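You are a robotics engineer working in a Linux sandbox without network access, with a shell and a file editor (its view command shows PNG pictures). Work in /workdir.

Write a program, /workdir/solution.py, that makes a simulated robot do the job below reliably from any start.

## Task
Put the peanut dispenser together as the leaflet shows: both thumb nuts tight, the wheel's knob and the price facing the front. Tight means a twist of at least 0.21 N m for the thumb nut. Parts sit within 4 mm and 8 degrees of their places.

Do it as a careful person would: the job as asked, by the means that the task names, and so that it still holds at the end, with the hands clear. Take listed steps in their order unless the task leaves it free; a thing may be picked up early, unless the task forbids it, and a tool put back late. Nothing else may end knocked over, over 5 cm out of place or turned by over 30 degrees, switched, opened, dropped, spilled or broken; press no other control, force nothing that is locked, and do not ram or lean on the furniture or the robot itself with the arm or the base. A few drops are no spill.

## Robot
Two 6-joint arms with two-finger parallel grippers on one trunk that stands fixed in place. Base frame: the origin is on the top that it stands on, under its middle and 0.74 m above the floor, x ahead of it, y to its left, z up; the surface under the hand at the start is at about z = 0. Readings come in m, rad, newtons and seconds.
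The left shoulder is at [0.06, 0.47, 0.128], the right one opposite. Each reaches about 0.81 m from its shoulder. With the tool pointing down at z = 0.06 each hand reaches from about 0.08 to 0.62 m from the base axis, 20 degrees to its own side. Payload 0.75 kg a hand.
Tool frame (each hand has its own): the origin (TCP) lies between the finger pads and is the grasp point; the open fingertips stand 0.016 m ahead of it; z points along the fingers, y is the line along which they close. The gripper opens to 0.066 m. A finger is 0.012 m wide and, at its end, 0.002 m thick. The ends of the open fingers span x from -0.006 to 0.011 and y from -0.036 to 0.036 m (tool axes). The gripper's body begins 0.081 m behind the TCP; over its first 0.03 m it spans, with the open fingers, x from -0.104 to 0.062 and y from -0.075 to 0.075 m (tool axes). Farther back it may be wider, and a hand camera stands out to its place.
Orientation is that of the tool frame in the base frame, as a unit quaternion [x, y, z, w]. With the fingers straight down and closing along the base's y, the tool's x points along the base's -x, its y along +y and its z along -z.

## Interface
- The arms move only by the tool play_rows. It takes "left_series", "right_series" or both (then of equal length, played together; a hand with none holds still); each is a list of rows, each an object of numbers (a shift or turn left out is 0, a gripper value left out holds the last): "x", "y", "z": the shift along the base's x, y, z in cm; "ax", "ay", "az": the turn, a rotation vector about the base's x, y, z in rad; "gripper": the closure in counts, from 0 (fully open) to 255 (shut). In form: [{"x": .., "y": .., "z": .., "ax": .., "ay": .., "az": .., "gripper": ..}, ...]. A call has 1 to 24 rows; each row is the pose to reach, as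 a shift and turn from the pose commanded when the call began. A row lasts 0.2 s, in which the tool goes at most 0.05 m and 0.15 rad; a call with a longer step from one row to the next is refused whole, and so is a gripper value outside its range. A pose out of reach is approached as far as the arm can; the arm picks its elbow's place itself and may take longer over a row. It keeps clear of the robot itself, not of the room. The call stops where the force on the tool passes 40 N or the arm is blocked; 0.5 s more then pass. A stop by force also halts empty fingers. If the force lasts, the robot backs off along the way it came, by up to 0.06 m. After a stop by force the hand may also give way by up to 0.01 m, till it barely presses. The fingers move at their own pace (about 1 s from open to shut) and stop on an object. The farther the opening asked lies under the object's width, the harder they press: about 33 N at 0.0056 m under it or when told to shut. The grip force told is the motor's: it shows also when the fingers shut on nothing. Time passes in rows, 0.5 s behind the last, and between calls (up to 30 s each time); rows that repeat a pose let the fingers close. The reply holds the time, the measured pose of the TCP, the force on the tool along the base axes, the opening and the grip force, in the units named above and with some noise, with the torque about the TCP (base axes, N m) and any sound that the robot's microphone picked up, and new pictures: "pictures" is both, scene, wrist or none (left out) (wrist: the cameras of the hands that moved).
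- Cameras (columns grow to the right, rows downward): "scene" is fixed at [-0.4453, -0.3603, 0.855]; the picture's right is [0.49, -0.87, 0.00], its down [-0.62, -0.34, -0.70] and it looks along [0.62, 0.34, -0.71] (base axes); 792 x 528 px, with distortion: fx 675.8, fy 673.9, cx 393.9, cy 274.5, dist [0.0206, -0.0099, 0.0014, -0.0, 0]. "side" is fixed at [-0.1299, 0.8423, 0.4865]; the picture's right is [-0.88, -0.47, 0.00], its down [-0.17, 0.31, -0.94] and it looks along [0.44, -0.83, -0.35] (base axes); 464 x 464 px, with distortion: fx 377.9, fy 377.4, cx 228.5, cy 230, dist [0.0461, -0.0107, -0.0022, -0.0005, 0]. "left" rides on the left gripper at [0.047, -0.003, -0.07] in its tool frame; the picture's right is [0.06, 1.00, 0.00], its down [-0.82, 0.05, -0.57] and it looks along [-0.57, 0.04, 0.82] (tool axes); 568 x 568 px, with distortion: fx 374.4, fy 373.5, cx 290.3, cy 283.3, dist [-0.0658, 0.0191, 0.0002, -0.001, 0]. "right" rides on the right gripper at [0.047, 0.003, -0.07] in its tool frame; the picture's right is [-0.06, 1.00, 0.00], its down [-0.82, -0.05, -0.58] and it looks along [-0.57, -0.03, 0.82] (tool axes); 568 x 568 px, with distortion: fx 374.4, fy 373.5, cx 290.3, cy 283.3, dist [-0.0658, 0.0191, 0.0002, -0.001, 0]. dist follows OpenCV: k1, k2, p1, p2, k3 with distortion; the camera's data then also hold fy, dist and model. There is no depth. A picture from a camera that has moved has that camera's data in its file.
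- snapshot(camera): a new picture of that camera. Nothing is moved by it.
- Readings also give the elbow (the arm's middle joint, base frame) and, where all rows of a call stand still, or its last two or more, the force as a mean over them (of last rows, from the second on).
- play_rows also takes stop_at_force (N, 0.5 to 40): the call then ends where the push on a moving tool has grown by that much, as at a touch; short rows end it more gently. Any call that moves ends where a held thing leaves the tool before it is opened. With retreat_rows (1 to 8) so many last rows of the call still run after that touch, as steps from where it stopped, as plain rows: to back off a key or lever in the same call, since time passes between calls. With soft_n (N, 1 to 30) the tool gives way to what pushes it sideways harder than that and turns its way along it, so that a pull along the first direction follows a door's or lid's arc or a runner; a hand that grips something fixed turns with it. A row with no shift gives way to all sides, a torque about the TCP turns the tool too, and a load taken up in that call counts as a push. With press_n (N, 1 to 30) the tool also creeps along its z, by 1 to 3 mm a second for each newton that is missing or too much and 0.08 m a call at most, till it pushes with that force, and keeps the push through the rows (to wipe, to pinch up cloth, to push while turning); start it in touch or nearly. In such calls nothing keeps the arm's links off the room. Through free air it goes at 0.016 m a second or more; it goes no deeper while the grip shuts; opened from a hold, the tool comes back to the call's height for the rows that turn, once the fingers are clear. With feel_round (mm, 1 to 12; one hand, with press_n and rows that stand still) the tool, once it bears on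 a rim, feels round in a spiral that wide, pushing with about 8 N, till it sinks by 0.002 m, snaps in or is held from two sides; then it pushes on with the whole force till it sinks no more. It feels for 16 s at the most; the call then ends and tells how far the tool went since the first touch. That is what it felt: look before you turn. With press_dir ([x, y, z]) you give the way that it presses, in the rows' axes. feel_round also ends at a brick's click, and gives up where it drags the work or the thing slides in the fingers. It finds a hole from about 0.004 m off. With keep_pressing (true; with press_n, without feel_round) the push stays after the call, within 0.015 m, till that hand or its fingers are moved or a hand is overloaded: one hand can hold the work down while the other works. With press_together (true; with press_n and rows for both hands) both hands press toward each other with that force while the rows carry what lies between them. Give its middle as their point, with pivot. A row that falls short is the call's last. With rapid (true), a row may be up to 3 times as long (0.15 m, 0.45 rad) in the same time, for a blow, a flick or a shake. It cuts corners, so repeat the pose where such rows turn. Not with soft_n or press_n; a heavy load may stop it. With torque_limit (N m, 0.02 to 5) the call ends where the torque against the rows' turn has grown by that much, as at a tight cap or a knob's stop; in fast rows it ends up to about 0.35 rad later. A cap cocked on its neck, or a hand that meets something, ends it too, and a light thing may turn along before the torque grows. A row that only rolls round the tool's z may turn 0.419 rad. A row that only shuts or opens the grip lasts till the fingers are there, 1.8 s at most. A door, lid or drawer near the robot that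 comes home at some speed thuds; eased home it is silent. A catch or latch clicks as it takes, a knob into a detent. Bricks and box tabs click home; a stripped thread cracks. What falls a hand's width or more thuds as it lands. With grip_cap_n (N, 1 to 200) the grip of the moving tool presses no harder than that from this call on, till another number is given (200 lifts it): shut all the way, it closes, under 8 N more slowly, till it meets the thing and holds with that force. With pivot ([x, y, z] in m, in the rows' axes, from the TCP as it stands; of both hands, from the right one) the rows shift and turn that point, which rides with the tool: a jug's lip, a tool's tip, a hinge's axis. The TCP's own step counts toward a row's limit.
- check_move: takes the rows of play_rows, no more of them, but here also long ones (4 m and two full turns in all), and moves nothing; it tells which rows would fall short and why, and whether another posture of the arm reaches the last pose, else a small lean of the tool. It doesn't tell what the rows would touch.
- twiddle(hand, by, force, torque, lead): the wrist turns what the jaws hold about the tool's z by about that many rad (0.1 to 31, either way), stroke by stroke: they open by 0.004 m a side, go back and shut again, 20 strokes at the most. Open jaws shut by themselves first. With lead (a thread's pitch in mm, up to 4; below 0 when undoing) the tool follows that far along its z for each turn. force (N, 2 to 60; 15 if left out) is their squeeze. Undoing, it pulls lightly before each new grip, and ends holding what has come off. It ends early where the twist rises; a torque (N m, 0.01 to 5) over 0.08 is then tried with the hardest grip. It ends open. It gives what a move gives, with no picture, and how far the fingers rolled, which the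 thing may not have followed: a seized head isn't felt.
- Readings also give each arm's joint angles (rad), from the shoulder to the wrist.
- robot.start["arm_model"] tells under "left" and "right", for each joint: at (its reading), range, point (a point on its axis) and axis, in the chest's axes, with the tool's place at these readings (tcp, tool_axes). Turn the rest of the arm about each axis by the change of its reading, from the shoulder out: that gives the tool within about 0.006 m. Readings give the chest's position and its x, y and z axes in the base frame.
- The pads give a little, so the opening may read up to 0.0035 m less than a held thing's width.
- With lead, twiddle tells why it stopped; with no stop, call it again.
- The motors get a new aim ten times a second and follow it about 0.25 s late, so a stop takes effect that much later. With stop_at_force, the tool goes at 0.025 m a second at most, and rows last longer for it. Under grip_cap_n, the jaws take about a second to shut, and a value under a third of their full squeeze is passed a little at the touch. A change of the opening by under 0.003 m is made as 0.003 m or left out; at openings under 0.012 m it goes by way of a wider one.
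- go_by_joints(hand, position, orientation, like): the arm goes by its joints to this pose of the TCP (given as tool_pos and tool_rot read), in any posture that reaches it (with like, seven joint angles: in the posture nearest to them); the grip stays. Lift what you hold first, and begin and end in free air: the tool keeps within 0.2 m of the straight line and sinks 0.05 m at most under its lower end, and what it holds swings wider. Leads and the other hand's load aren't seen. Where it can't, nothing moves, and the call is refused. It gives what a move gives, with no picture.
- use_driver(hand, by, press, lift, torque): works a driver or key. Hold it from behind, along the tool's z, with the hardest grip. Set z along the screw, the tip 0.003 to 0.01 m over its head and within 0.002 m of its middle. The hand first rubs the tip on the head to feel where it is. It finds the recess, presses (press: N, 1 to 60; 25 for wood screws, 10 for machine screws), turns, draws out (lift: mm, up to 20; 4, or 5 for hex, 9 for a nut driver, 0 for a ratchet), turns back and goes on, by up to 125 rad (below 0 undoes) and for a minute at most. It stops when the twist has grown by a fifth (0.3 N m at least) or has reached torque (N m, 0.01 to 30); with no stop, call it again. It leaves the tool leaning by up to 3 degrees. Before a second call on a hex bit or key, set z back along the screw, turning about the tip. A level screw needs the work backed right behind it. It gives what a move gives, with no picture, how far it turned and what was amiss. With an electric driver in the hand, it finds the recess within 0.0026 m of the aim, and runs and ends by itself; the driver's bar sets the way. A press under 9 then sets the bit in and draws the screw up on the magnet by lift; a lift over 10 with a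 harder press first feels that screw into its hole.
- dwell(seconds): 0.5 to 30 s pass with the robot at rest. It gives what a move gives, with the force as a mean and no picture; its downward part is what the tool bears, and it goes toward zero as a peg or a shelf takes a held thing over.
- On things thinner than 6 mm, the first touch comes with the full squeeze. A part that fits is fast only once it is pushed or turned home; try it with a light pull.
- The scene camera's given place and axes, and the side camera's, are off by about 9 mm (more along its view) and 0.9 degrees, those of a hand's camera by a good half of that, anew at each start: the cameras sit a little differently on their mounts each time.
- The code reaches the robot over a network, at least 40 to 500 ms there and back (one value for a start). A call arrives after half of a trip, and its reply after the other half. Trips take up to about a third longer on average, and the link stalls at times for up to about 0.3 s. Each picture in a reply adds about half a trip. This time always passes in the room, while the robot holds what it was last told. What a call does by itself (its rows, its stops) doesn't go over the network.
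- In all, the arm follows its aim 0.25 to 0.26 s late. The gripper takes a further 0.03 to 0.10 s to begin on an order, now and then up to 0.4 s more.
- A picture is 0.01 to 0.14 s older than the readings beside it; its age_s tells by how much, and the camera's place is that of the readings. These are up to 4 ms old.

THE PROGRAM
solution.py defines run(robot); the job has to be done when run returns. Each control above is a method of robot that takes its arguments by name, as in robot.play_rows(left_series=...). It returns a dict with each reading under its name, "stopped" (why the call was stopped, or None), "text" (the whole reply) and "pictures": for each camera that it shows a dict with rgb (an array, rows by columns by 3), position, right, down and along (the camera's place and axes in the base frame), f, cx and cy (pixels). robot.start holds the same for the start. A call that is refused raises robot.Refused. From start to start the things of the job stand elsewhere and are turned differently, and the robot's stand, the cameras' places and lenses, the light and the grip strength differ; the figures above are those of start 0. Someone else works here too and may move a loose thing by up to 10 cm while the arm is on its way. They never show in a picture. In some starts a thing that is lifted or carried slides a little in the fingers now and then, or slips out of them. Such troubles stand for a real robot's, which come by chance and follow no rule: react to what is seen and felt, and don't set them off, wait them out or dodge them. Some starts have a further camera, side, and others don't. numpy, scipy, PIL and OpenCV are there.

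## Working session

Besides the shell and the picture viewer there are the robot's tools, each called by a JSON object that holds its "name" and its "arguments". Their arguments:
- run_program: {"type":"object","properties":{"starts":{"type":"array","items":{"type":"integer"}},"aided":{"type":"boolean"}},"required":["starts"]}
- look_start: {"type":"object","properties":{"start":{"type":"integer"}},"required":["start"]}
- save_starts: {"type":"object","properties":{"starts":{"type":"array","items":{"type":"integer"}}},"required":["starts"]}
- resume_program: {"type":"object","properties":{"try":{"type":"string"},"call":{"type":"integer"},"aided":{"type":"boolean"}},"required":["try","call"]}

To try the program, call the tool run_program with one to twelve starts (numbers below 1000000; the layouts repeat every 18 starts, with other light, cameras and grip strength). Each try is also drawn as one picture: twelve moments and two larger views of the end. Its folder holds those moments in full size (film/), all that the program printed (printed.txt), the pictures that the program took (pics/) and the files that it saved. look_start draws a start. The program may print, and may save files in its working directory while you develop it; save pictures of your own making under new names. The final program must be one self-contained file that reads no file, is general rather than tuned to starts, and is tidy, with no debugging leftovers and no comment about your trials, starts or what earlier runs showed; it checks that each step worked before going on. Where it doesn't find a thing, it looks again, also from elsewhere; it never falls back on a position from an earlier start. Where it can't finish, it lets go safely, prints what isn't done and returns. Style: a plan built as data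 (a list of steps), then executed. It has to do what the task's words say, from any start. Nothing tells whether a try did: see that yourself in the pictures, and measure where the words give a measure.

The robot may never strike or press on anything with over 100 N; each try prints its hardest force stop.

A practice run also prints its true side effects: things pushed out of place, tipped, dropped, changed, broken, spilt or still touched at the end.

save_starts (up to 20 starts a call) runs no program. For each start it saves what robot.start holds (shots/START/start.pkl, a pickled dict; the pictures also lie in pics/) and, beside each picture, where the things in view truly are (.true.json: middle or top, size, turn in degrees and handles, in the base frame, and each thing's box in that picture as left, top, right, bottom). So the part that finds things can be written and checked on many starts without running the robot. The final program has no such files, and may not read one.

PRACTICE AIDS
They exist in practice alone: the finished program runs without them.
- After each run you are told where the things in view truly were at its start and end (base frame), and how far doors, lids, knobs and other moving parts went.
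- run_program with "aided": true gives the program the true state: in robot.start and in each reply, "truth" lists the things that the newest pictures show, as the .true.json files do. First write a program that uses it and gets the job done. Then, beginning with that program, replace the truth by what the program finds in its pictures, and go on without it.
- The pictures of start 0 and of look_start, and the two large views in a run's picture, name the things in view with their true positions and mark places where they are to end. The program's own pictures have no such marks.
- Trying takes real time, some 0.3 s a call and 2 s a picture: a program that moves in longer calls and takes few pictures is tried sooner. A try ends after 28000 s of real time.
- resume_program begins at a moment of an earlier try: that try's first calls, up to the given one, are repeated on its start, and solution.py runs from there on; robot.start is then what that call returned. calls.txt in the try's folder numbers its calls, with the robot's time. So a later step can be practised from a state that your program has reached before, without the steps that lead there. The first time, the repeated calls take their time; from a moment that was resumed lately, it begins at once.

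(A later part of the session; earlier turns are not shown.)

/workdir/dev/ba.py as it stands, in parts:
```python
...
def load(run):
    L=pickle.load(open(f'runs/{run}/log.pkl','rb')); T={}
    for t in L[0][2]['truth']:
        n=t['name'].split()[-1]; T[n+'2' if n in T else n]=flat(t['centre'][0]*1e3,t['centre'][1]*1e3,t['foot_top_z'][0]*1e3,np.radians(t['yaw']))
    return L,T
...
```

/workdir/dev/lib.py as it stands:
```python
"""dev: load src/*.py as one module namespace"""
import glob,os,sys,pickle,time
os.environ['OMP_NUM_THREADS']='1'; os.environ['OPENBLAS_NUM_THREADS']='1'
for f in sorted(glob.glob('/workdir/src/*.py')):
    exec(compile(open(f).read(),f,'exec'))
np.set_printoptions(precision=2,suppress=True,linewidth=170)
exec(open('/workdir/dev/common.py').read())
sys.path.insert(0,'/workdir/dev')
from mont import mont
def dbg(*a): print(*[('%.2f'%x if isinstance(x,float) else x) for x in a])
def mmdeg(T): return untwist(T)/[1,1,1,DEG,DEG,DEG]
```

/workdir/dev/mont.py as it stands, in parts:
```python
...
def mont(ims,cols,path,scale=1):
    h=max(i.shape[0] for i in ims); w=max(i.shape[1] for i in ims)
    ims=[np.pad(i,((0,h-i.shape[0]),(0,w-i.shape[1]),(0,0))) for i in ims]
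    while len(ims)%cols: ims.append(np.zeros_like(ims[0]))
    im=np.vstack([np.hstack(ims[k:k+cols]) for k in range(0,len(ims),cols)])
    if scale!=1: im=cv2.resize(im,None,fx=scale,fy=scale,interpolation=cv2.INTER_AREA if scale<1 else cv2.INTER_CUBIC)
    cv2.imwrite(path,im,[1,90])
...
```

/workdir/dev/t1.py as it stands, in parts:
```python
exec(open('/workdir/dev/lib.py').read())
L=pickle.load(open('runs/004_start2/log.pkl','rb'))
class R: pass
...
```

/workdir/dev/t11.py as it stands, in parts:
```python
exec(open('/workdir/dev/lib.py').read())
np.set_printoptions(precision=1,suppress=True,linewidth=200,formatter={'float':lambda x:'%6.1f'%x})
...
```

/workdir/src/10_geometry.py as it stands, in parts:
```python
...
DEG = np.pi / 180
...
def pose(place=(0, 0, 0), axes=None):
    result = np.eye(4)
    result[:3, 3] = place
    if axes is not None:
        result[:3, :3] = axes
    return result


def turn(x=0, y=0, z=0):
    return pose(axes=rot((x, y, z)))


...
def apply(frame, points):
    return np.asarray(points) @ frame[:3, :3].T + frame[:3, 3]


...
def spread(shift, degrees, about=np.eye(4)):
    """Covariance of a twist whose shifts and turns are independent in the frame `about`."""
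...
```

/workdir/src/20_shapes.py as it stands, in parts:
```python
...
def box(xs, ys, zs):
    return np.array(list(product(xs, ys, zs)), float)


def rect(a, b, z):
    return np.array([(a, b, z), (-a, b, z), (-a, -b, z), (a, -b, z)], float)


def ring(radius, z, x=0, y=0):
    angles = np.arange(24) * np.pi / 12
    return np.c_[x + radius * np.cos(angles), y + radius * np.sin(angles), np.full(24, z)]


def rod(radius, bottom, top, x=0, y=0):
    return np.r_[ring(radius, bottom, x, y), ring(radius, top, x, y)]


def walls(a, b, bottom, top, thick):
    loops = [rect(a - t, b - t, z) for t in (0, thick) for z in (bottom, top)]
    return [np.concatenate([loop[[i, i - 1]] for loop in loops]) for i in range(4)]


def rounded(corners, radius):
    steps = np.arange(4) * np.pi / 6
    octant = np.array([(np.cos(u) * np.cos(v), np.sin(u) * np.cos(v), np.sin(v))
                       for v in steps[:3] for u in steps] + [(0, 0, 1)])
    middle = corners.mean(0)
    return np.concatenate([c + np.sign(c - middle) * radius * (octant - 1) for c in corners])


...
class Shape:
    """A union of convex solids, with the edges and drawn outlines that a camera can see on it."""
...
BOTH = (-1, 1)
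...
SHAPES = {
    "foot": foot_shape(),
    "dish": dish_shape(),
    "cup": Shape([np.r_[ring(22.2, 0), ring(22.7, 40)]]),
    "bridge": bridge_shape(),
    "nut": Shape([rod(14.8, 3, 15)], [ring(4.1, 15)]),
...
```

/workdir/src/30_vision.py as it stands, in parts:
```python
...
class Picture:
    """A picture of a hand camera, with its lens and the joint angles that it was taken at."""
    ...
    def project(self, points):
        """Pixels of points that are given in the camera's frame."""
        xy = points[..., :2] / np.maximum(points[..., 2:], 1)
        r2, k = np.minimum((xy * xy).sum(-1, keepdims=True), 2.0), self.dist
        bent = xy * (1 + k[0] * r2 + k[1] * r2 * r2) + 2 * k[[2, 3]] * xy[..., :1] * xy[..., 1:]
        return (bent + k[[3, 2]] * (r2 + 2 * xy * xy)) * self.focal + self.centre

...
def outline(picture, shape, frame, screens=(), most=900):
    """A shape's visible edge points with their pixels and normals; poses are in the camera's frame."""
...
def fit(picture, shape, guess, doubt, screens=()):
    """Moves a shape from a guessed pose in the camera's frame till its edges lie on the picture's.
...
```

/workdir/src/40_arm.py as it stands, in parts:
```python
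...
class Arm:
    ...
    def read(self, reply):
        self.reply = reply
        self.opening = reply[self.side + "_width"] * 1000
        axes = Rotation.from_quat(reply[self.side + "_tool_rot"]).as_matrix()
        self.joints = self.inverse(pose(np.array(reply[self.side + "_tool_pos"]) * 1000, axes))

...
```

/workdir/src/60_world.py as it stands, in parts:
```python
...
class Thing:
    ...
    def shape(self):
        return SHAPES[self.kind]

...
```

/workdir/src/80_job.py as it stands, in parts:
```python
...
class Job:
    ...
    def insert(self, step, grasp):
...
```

View /workdir/v/a.jpg

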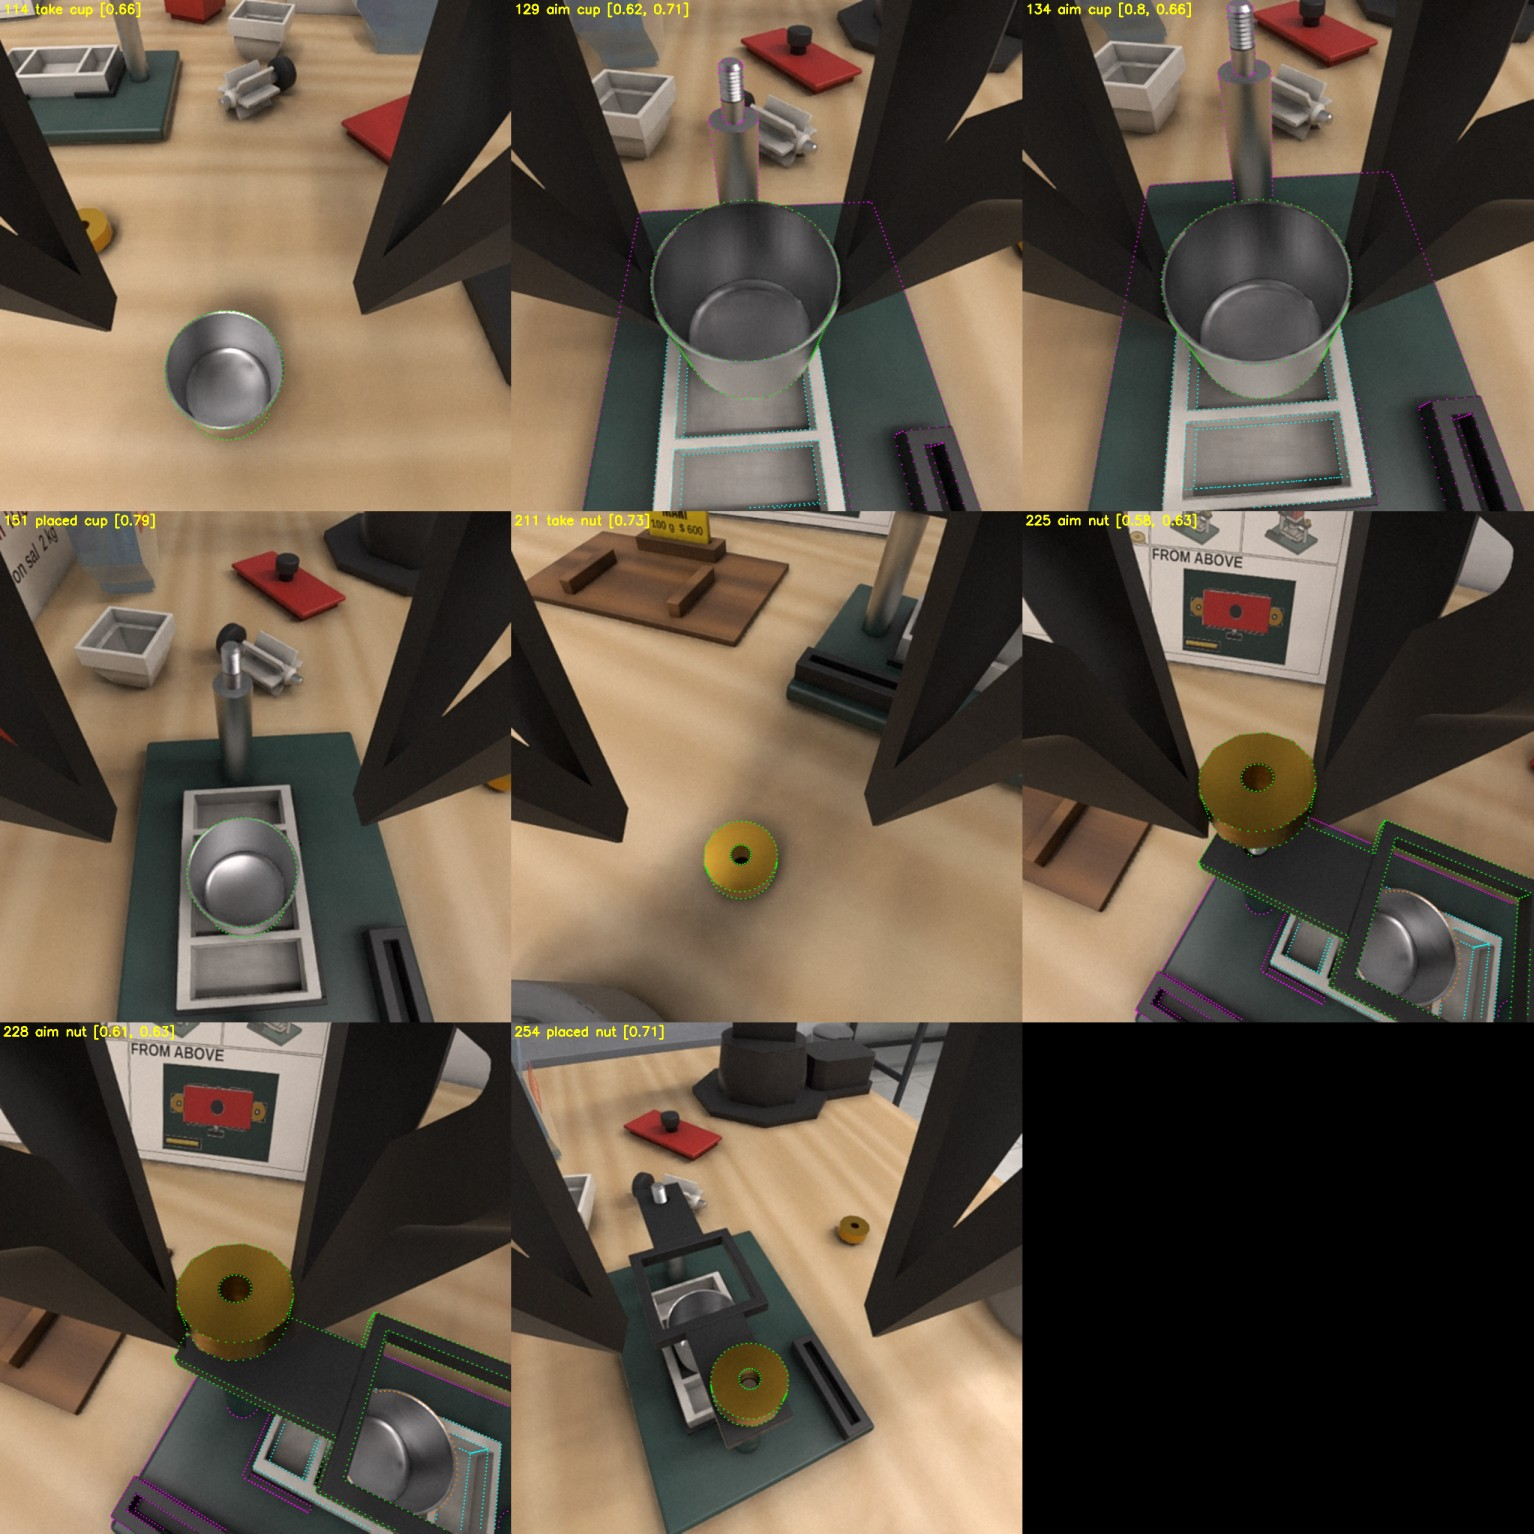

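```bash
cd /workdir && cat dev/ba.py | head -50; cat dev/mont.py; python - <<'E'
import pickle
for d in ('004_start2','005_start2'):
    L=pickle.load(open(f'/workdir/runs/{d}/log.pkl','rb'))
    print(type(L),len(L)); x=L[3]; print(type(x), x.keys() if isinstance(x,dict) else [type(y) for y in x])
E
ls dev/*.pkl *.pkl 2>/dev/null; sed -n 1,32p dev/base0.py
```

```text
import sys,json,os; sys.path.insert(0,'dev')
from models0 import *
from mont import mont
from scipy.optimize import least_squares
FIX=dict(foot='a z0 top',dish='a',bridge='a h',board='a',plate='a h',cup='h',nut='r h',spout='a h',housing='a h',wheel='vr v0',hopper='a h',lid='a h')
def load(run):
    L=pickle.load(open(f'runs/{run}/log.pkl','rb')); T={}
    for t in L[0][2]['truth']:
        n=t['name'].split()[-1]; T[n+'2' if n in T else n]=flat(t['centre'][0]*1e3,t['centre'][1]*1e3,t['foot_top_z'][0]*1e3,np.radians(t['yaw']))
    return L,T
def getpic(l):
    p=Pic(l[2]['pictures'][l[1]]); p.mask=cv2.imread(f'v/fmask_{l[1]}.png',0)>0; return p
def bundle(n,par,views,sigs=(4,3,2,2,1.5,1.2,1,1),fix=None,extra={}):
    free=[k for k in par if k not in (fix or FIX[n]).split()]; par=dict(par)
    for sig in sigs:
        sh=make(n,par); obs=[]
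        for pic,T in views:
            i,uv,nn=edges(pic,sh,T); off,w=match(pic,uv,nn,sig); obs.append((i,uv+off[:,None]*nn,nn,w))
        def pts(p):
            S,M=geom(n,p); return Shape.points(np.concatenate(S+M),sh.idx)[0]
        for it in range(3):
            P0=pts(par); D=np.array([(pts({**par,k:par[k]+.01})-P0)/.01 for k in free]); N=len(free)+6*len(views)
            H=np.zeros((N,N)); g=np.zeros(N); H[range(N),range(N)]=[2]*len(free)+([.01]*3+[30]*3)*len(views); rs=[]
            for v,((pic,T),(i,tgt,nn,w)) in enumerate(zip(views,obs)):
                P=apply(T,P0[i]); r=((tgt-pic.project(P))*nn).sum(1)
                a=np.c_[nn,-(nn*P[:,:2]).sum(1)/P[:,2]]*pic.f[0]/P[:,2:]@T[:3,:3]
                J=np.c_[(D[:,i]*a).sum(2).T,a,np.cross(P0[i],a)]; W=w/(1+(r/(.5*sig))**2)
                ix=np.r_[:len(free),len(free)+6*v+np.arange(6)]; H[np.ix_(ix,ix)]+=J.T@(J*W[:,None]); g[ix]+=J.T@(W*r); rs.append((w*np.exp(-.5*(r/.8)**2)).mean())
            d=np.linalg.solve(H,g)
            for k,x in zip(free,d): par[k]+=x
            views=[(pic,T@twist(d[len(free)+6*v:][:6])) for v,(pic,T) in enumerate(views)]
    print(n,{k:round(float(v),2) for k,v in par.items()},np.round(rs,2))
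    return par,views
if __name__=='__main__':
    L,TR=load('004_start2')
    for n in sys.argv[1].split(','):
        par=PAR[n]; sh=make(n); views=[]; tag={'board':'bridge','nut':'nut2'}.get(n,n)
        for l in L[1:]:
            if l[0]==tag:
                pic=getpic(l); T=inv(pic.T)@TR['nut2' if n=='nut' else n]
                if n=='wheel': T=T@flat(0,6)
                T=coarse(pic,sh,T,R=50); T,s=fit(pic,sh,T,(4,3)); views.append((pic,T))
        if len(sys.argv)<3: par,views=bundle(n,par,views)
        sh=make(n,par); pickle.dump((par,[T for p,T in views]),open(f'v/{n}.pkl','wb'))
        mont([draw(p,[(sh,T)],z=2 if n not in('foot','board','bridge') else 1.6) for p,T in views][-6:],3,f'v/{n}.jpg')
import pickle,cv2,numpy as np,sys
def mont(ims,cols,path,scale=1):
    h=max(i.shape[0] for i in ims); w=max(i.shape[1] for i in ims)
    ims=[np.pad(i,((0,h-i.shape[0]),(0,w-i.shape[1]),(0,0))) for i in ims]
    while len(ims)%cols: ims.append(np.zeros_like(ims[0]))
    im=np.vstack([np.hstack(ims[k:k+cols]) for k in range(0,len(ims),cols)])
    if scale!=1: im=cv2.resize(im,None,fx=scale,fy=scale,interpolation=cv2.INTER_AREA if scale<1 else cv2.INTER_CUBIC)
    cv2.imwrite(path,im,[1,90])
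if __name__=='__main__':
    L=pickle.load(open(sys.argv[1],'rb'))
    ims=[]
    for i,l in enumerate(L):
        if l[0] in sys.argv[2].split(','):
            im=cv2.rotate(np.ascontiguousarray(l[2]['pictures'][l[1]]['rgb'][...,::-1]),cv2.ROTATE_180)
            cv2.putText(im,str(i),(5,20),0,.7,(0,255,0),2); ims.append(im)
    mont(ims,int(sys.argv[3]),'v/a.jpg',float(sys.argv[4]) if len(sys.argv)>4 else 1)
<class 'list'> 76
<class 'tuple'> [<class 'str'>, <class 'str'>, <class 'dict'>, <class 'dict'>]
<class 'list'> 40
<class 'tuple'> [<class 'str'>, <class 'str'>, <class 'dict'>, <class 'dict'>]
import numpy as np, pickle, time
from scipy.spatial.transform import Rotation as Rot
def rv(v): return Rot.from_rotvec(v).as_matrix()
def rz(a): return rv([0,0,a])
def ry(a): return rv([0,a,0])
DOWN=np.diag([-1.,1,-1])
class Rig:
    def __init__(s,robot):
        s.r=robot; s.last=robot.start; s.log=[]
        s.cmd={h:s.pose(h) for h in('left','right')}
    def pose(s,h):
        return np.array(s.last[h+'_tool_pos']),Rot.from_quat(s.last[h+'_tool_rot']).as_matrix()
    def go(s,h,p,R,grip=None,v=0.04,w=0.12,hold=1,**kw):
        p0,R0=s.cmd[h]; d=np.array(p)-p0; a=Rot.from_matrix(R@R0.T).as_rotvec()
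        n=max(1,int(np.ceil(max(np.linalg.norm(d)/v,np.linalg.norm(a)/w))))
        if n+hold>24:
            s.go(h,p0+d/2,rv(a/2)@R0,grip,v,w,0,**kw); return s.go(h,p,R,grip,v,w,hold,**kw)
        rows=[]
        for i in range(1,n+1+hold):
            f=min(1,i/n); r=dict(zip(('x','y','z','ax','ay','az'),map(float,np.r_[d*100*f,a*f])))
            if grip is not None: r['gripper']=grip
            rows.append(r)
        s.last=s.r.play_rows(**{h+'_series':rows},**kw)
        s.cmd[h]=(np.array(p,float),R)
        pm,Rm=s.pose(h)
        print(h,'to',np.round(p,3),'err mm',np.round((pm-p)*1000,1),'deg',np.round(np.degrees(Rot.from_matrix(Rm@R.T).as_rotvec()),1),'F',s.last[h+'_contact_force'],'stop',s.last['stopped'],'t',s.last['time_s'])
        return s.last
    def snap(s,c,tag=''):
        r=s.r.snapshot(camera=c)
        s.log.append((tag,c,r,{k:v for k,v in s.last.items() if k!='pictures'}))
        return r
    def save(s): pickle.dump(s.log,open('log.pkl','wb'))
```

```bash
cd /workdir && cat > dev/mv.py <<'E'
exec(open('/workdir/dev/lib.py').read())
L=pickle.load(open('runs/004_start2/log.pkl','rb'))
class A: joints=None
def views(n):
    tag={'board':'bridge','nut':'nut2'}.get(n,n); Ts=pickle.load(open(f'v/{n}.pkl','rb'))[1]; out=[]
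    for l,T in zip([l for l in L[1:] if l[0]==tag],Ts):
        p=Picture(l[2]['pictures'][l[1]],A); p.blocked=(cv2.imread(f'v/fmask_{l[1]}.png',0)>0).astype(np.uint8); out.append((p,T))
    return out
def crop(p,shape,T,size=480,over=True,centre=None,half=None):
    px=p.project(apply(T,np.concatenate(shape.solids))); c=(px.min(0)+px.max(0))/2; h=(px.max(0)-px.min(0)).max()/2*1.12
    if centre is not None: c=p.project(apply(T,np.array(centre,float))); h=half*p.focal[0]/apply(T,np.array(centre,float))[2]
    z=size/2/h; M=np.array([[-z,0,size/2+z*c[0]],[0,-z,size/2+z*c[1]]])
    im=cv2.warpAffine(np.ascontiguousarray(p.rgb[...,::-1]),M,(size,size),flags=cv2.INTER_CUBIC)
    lo,hi=np.percentile(im,(0.5,99.5)); im=(np.clip((im-lo)/(hi-lo),0,1)**0.7*255).astype(np.uint8)
    if over:
        for u in outline(p,shape,T,(),350)[1]: cv2.circle(im,tuple(((M[:,:2]@u+M[:,2])*8).round().astype(int).tolist()),7,(0,255,0),-1,cv2.LINE_AA,3)
    return im
if __name__=='__main__':
    ims=[]
    for n in sys.argv[1].split(','):
        V=views(n)
        for i in eval(sys.argv[2]):
            p,T=V[i%len(V)]; f=fit(p,SHAPES[n],T,spread(1,1)); im=crop(p,SHAPES[n],f.frame); cv2.putText(im,'%d %.2f'%(i,f.score),(5,20),0,.7,(0,255,255),2); ims.append(im)
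    mont(ims,4,'v/a.jpg',1)
E
rm -f v/a.jpg; python dev/mv.py dish,cup,spout "(0,2,4,6)"
```

```text
(no output)
```

View /workdir/v/a.jpg

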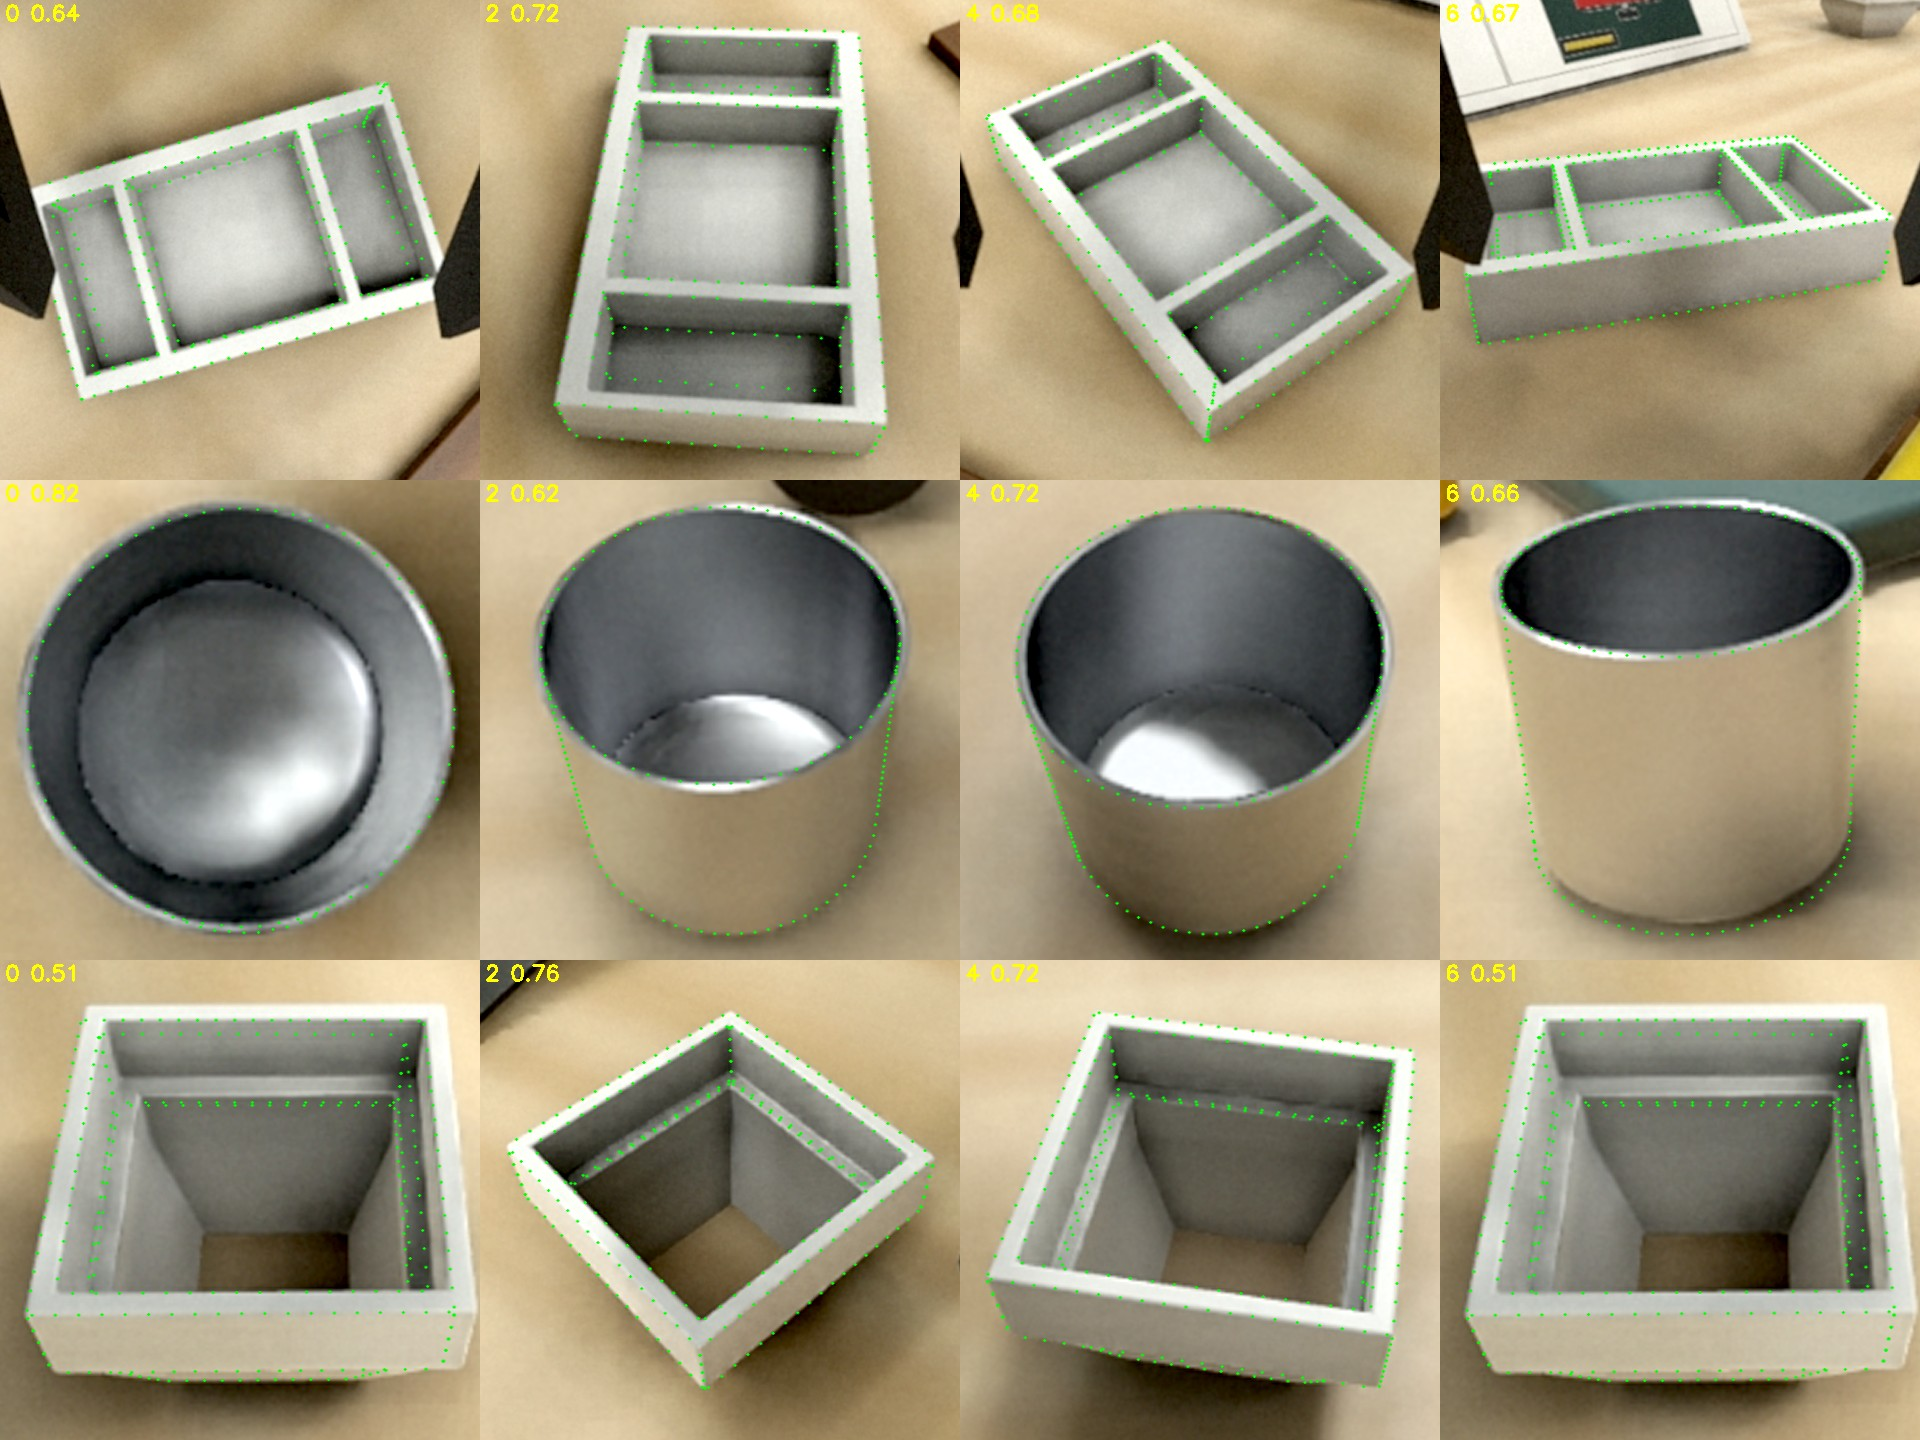

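```bash
cd /workdir && rm -f v/a.jpg; python dev/mv.py housing,wheel,hopper,lid "(0,2,4,6)" && python -c "
import cv2; im=cv2.imread('v/a.jpg'); cv2.imwrite('v/a.jpg',cv2.resize(im,None,fx=.85,fy=.85,interpolation=cv2.INTER_AREA))"
```

```text
(no output)
```

View /workdir/v/a.jpg

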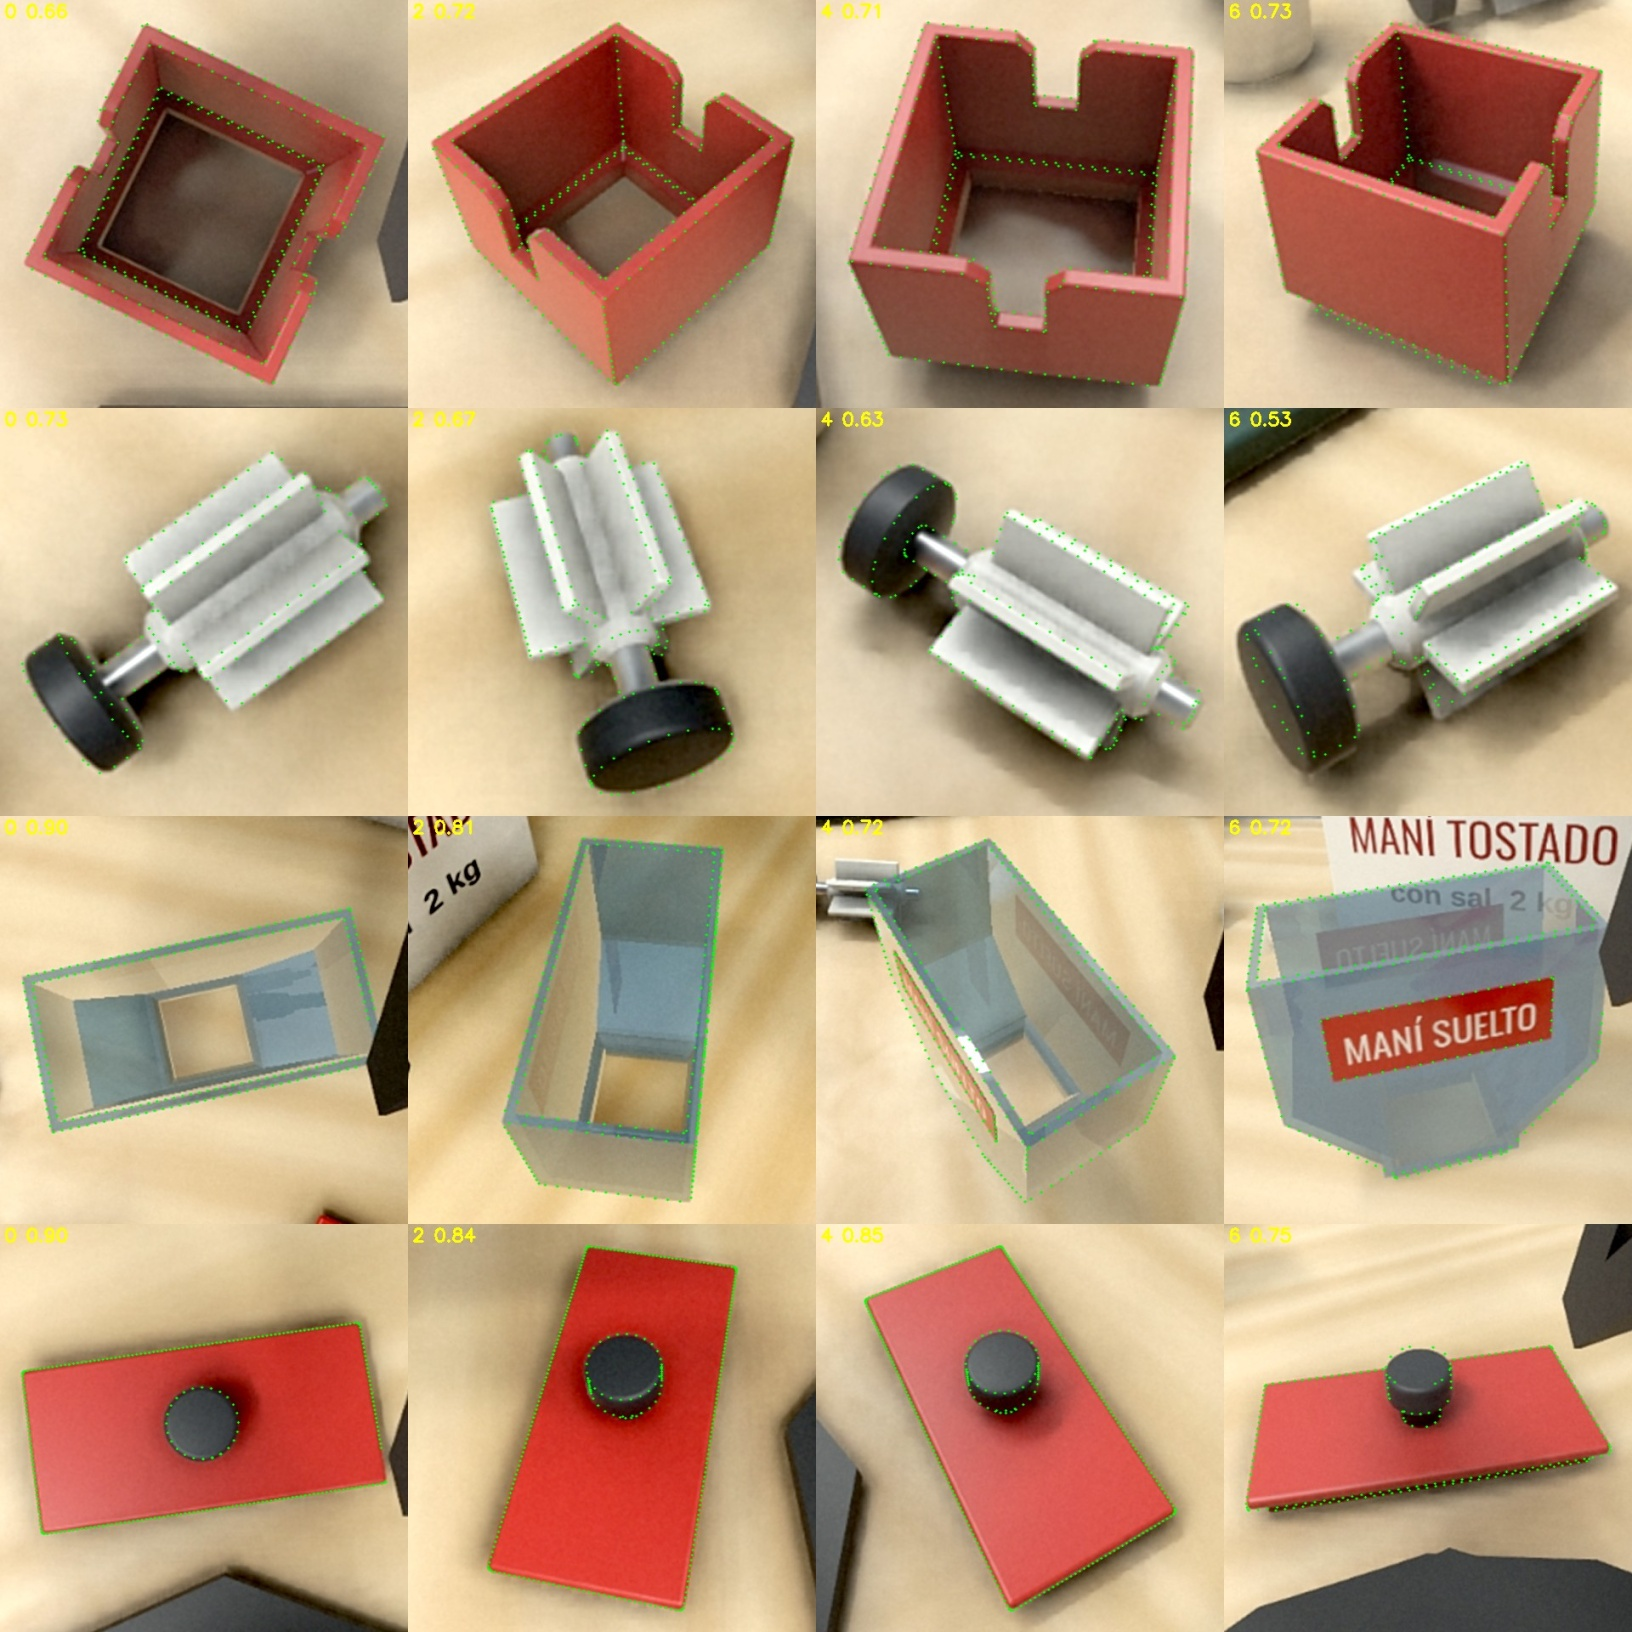

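```bash
cd /workdir && cat > dev/opt.py <<'E'
import sys; __name__='x'; exec(open('/workdir/dev/mv.py').read())
def frame4(loops): return [np.concatenate([loop[[i,i-1]] for loop in loops]) for i in range(4)]
def w2(a,b,z0,z1,ta,tb): return frame4([rect(a-u*ta,b-u*tb,z) for u in (0,1) for z in (z0,z1)])
def dish(te=3,tl=5.4,di=23.6,do=26.6,fl=4,b=29):
    return Shape(w2(50,b,0,18,te,tl)+[box((di*s,do*s),(tl-b,b-tl),(fl,18)) for s in BOTH]+[box((te-50,50-te),(tl-b,b-tl),(0,fl))])
def spout(t=3.3,zc=26,zl=27,wl=21,zf=20,bo=16,bi=13):
    return Shape(walls(28,28,zc,42,t)+walls(24.7,24.7,zf,zl,24.7-wl)+frame4([rect(24,24,zf),rect(wl,wl,zf),rect(bo,bo,0),rect(bi,bi,0)]))
def housing(wi=24.8,z0=8.5,ws=21,zn=30,wn=4.9,zc=46,wc=8,so=24):
    solids = [box((28 * s, wi * s), (-28, 28), (z0, 50)) for s in BOTH]
    solids += [box((-wi, wi), (28 * s, wi * s), (z0, zn)) for s in BOTH]
    cheek = ((wi, zn), (wn, zn), (wn, zc), (wc, 50), (wi, 50))
    solids += [np.array([(x * s, y * t, z) for x, z in cheek for y in (wi, 28)]) for s in BOTH for t in BOTH]
    return Shape(solids + walls(so,so,0,z0,so-ws))
def hopper(t=3,zk=48.2,z0=8,xs=24,ws=21,la=40,l0=63.7,l1=91.4,so=24):
    prof=((60,108),(60,zk),(xs,z0))
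    sides=[np.array([(x*u,y*s,z) for x,z in prof for u in BOTH for y in (28-t,28)]) for s in BOTH]
    ends=[np.array([((x-d)*s,y,z) for x,z in prof[k:k+2] for d in (0,t) for y in (t-28,28-t)]) for s in BOTH for k in (0,1)]
    labels = [np.array([(x, 28 * s, z) for x, z in ((-la, l0), (la, l0), (la, l1), (-la, l1))]) for s in BOTH]
    return Shape(sides+ends+walls(so,so,0,z0,so-ws),labels)
def lid(z0=7,z1=11,rk=11.4,zk=22,rs=7,sa=56,sb=24,b=29,zt=33.9):
    return Shape([rounded(box((-61, 61), (-b, b), (z0, z1)), 1.2), box((-sa, sa), (-sb, sb), (0, z0)),rod(rs, z1, zk), rod(rk, zk, zt)])
def wheel(rk=14.3,k0=-48,k1=-38.5,ra=4,a1=31,rh=7,h=23,vt=1.5,vl=19.2):
    rounds = [rod(rk, k0, k1), rod(ra, k1, a1), rod(rh, -h, h)]
    vanes = [apply(turn(y=k * 60 * DEG), box((-19, 19), (-vl, vl), (-vt, vt))) for k in range(3)]
    return Shape([solid + (0, 0, 17.2) for solid in [apply(turn(x=-90 * DEG), r) for r in rounds] + vanes])
def cup(rb=21.5,ri=21.5,zb=1.5,h=40):
    return Shape([np.r_[ring(rb,zb), ring(22.5, h)]],[ring(ri,h)])
def bridge(a=29.9,t=5.3,w=14.9,rh=4.7,hx=70):
    arms = [box((a * s, 85 * s), (-w, w), (0, 8)) for s in BOTH]
    return Shape(walls(a, a, 0, 8, t) + arms, [ring(rh, 8, hx * s) for s in BOTH])
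def nut(z0=3,rh=4.1):
    return Shape([rod(14.8, z0, 15)], [ring(rh, 15)])
def score(sh,V):
    tot=0;out=[]
    for p,T in V:
        f=fit(p,sh,T,spread(.4,.3)); tot+=f.score; out.append((p,f.frame))
    return tot/len(V),out
import inspect
if len(sys.argv)>1:
  ims=[]
  for n in sys.argv[1].split(','):
    mk=globals()[n]; par={k:v.default for k,v in inspect.signature(mk).parameters.items()}
    V=views(n); V=[(p,max((fit(p,mk(),T@pose((0,0,dz)),spread(2,1.5)) for dz in (0,1,-1)),key=lambda f:f.score).frame) for p,T in V]
    best,V=score(mk(),V); s0=best
    for step in (1.0,.5,.25):
        for k in par:
            for sg in (1,-1):
                moved=False
                for _ in range(4):
                    try: s,W=score(mk(**{**par,k:par[k]+sg*step}),V)
                    except Exception as e: break
                    if s>best+.002: best,V,moved=s,W,True; par[k]+=sg*step
                    else: break
                if moved: break
    print(n,'%.3f -> %.3f'%(s0,best),{k:round(v,2) for k,v in par.items()},flush=True)
    pickle.dump([crop(p,mk(**par),T,400) for p,T in V[::2]],open(f'/tmp/opt_{n}.pkl','wb'))
E
(python dev/opt.py dish,spout,cup,bridge,nut > /tmp/o1.txt 2>&1 &) ; timeout 560 python dev/opt.py housing,hopper,lid,wheel; cat /tmp/o1.txt
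```

```text
housing 0.703 -> 0.750 {'wi': 24.8, 'z0': 8.5, 'ws': 21, 'zn': 30, 'wn': 4.9, 'zc': 46, 'wc': 8, 'so': 25.25}
hopper 0.705 -> 0.734 {'t': 3, 'zk': 48.2, 'z0': 8, 'xs': 20.75, 'ws': 21, 'la': 40, 'l0': 63.7, 'l1': 91.4, 'so': 25.0}
lid 0.836 -> 0.881 {'z0': 8.0, 'z1': 12.0, 'rk': 11.4, 'zk': 21.5, 'rs': 7.5, 'sa': 56, 'sb': 24, 'b': 29, 'zt': 32.9}
wheel 0.658 -> 0.693 {'rk': 14.3, 'k0': -47.0, 'k1': -38.25, 'ra': 4, 'a1': 31.5, 'rh': 7, 'h': 22.0, 'vt': 1.5, 'vl': 19.2}
dish 0.765 -> 0.814 {'te': 2.75, 'tl': 5.4, 'di': 23.6, 'do': 27.1, 'fl': 4.5, 'b': 29}
spout 0.651 -> 0.740 {'t': 3.3, 'zc': 26.5, 'zl': 29.0, 'wl': 20.75, 'zf': 19.0, 'bo': 16, 'bi': 13.5}
cup 0.692 -> 0.733 {'rb': 21.0, 'ri': 21.5, 'zb': 4.0, 'h': 40.5}
bridge 0.716 -> 0.716 {'a': 29.9, 't': 5.3, 'w': 14.9, 'rh': 4.7, 'hx': 70}
nut 0.847 -> 0.873 {'z0': 4.25, 'rh': 4.1}
```

```bash
cd /workdir && rm -f v/a.jpg; python - <<'E'
import pickle,sys; sys.path.insert(0,'dev')
from mont import mont
mont(sum([pickle.load(open(f'/tmp/opt_{n}.pkl','rb'))[:4] for n in('spout','hopper','dish')],[]),4,'v/a.jpg',1)
E
```

```text
(no output)
```

View /workdir/v/a.jpg

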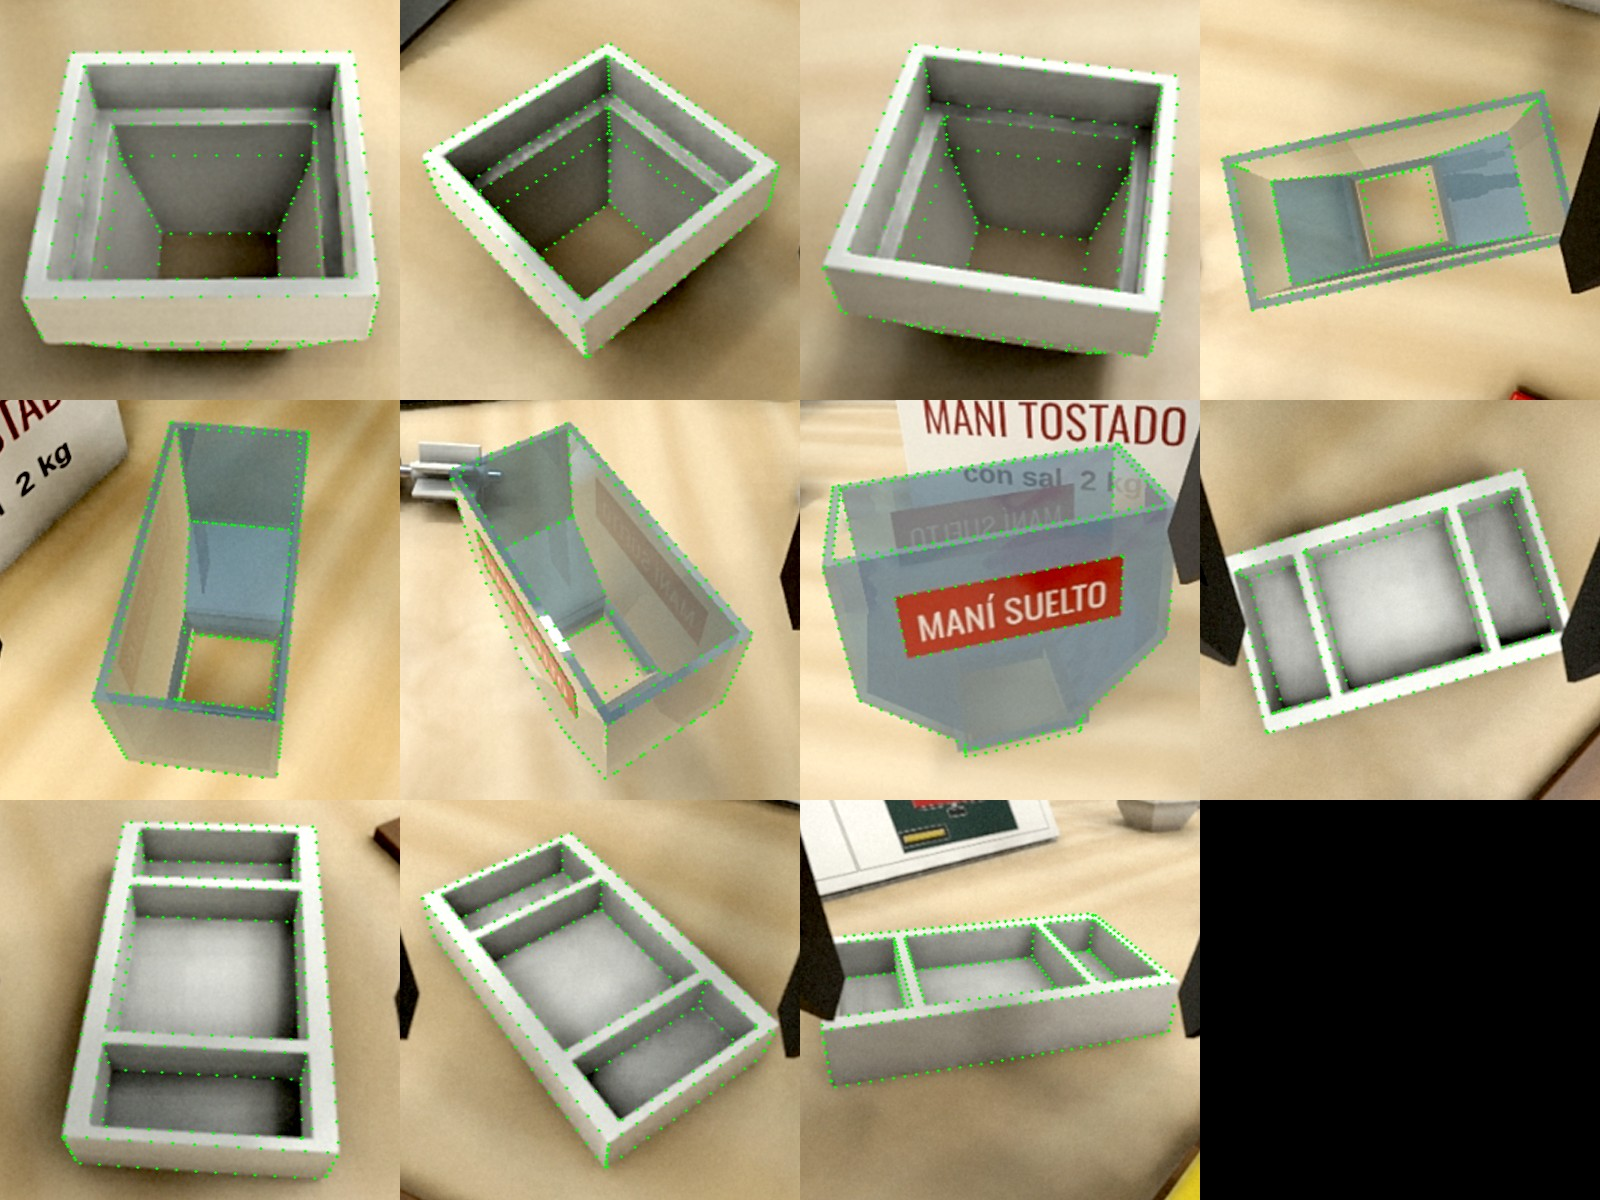

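```bash
cd /workdir && python - <<'E'
p='dev/opt.py'; s=open(p).read()
a=s.index('def spout'); b=s.index('def housing')
s=s[:a]+'''def spout(t=3.3,zc=26.5,zl=29,wl=21,zf=27,bo=16.5,bi=13.5):
    return Shape(walls(28,28,zc,42,t)+walls(25,25,zc,zl,25-wl)+frame4([rect(24,24,zf),rect(wl,wl,zf),rect(bo,bo,0),rect(bi,bi,0)]))
'''+s[b:]
open(p,'w').write(s)
E
python dev/opt.py spout; rm -f v/a.jpg; python - <<'E'
import pickle,sys; sys.path.insert(0,'/workdir/dev')
from mont import mont
mont(sum([pickle.load(open(f'/tmp/opt_{n}.pkl','rb'))[:3] for n in('spout','nut')],[]),6,'/workdir/v/a.jpg',.8)
E
```

```text
spout 0.668 -> 0.731 {'t': 3.3, 'zc': 26.25, 'zl': 29, 'wl': 22.0, 'zf': 27.25, 'bo': 16.25, 'bi': 13.5}
```

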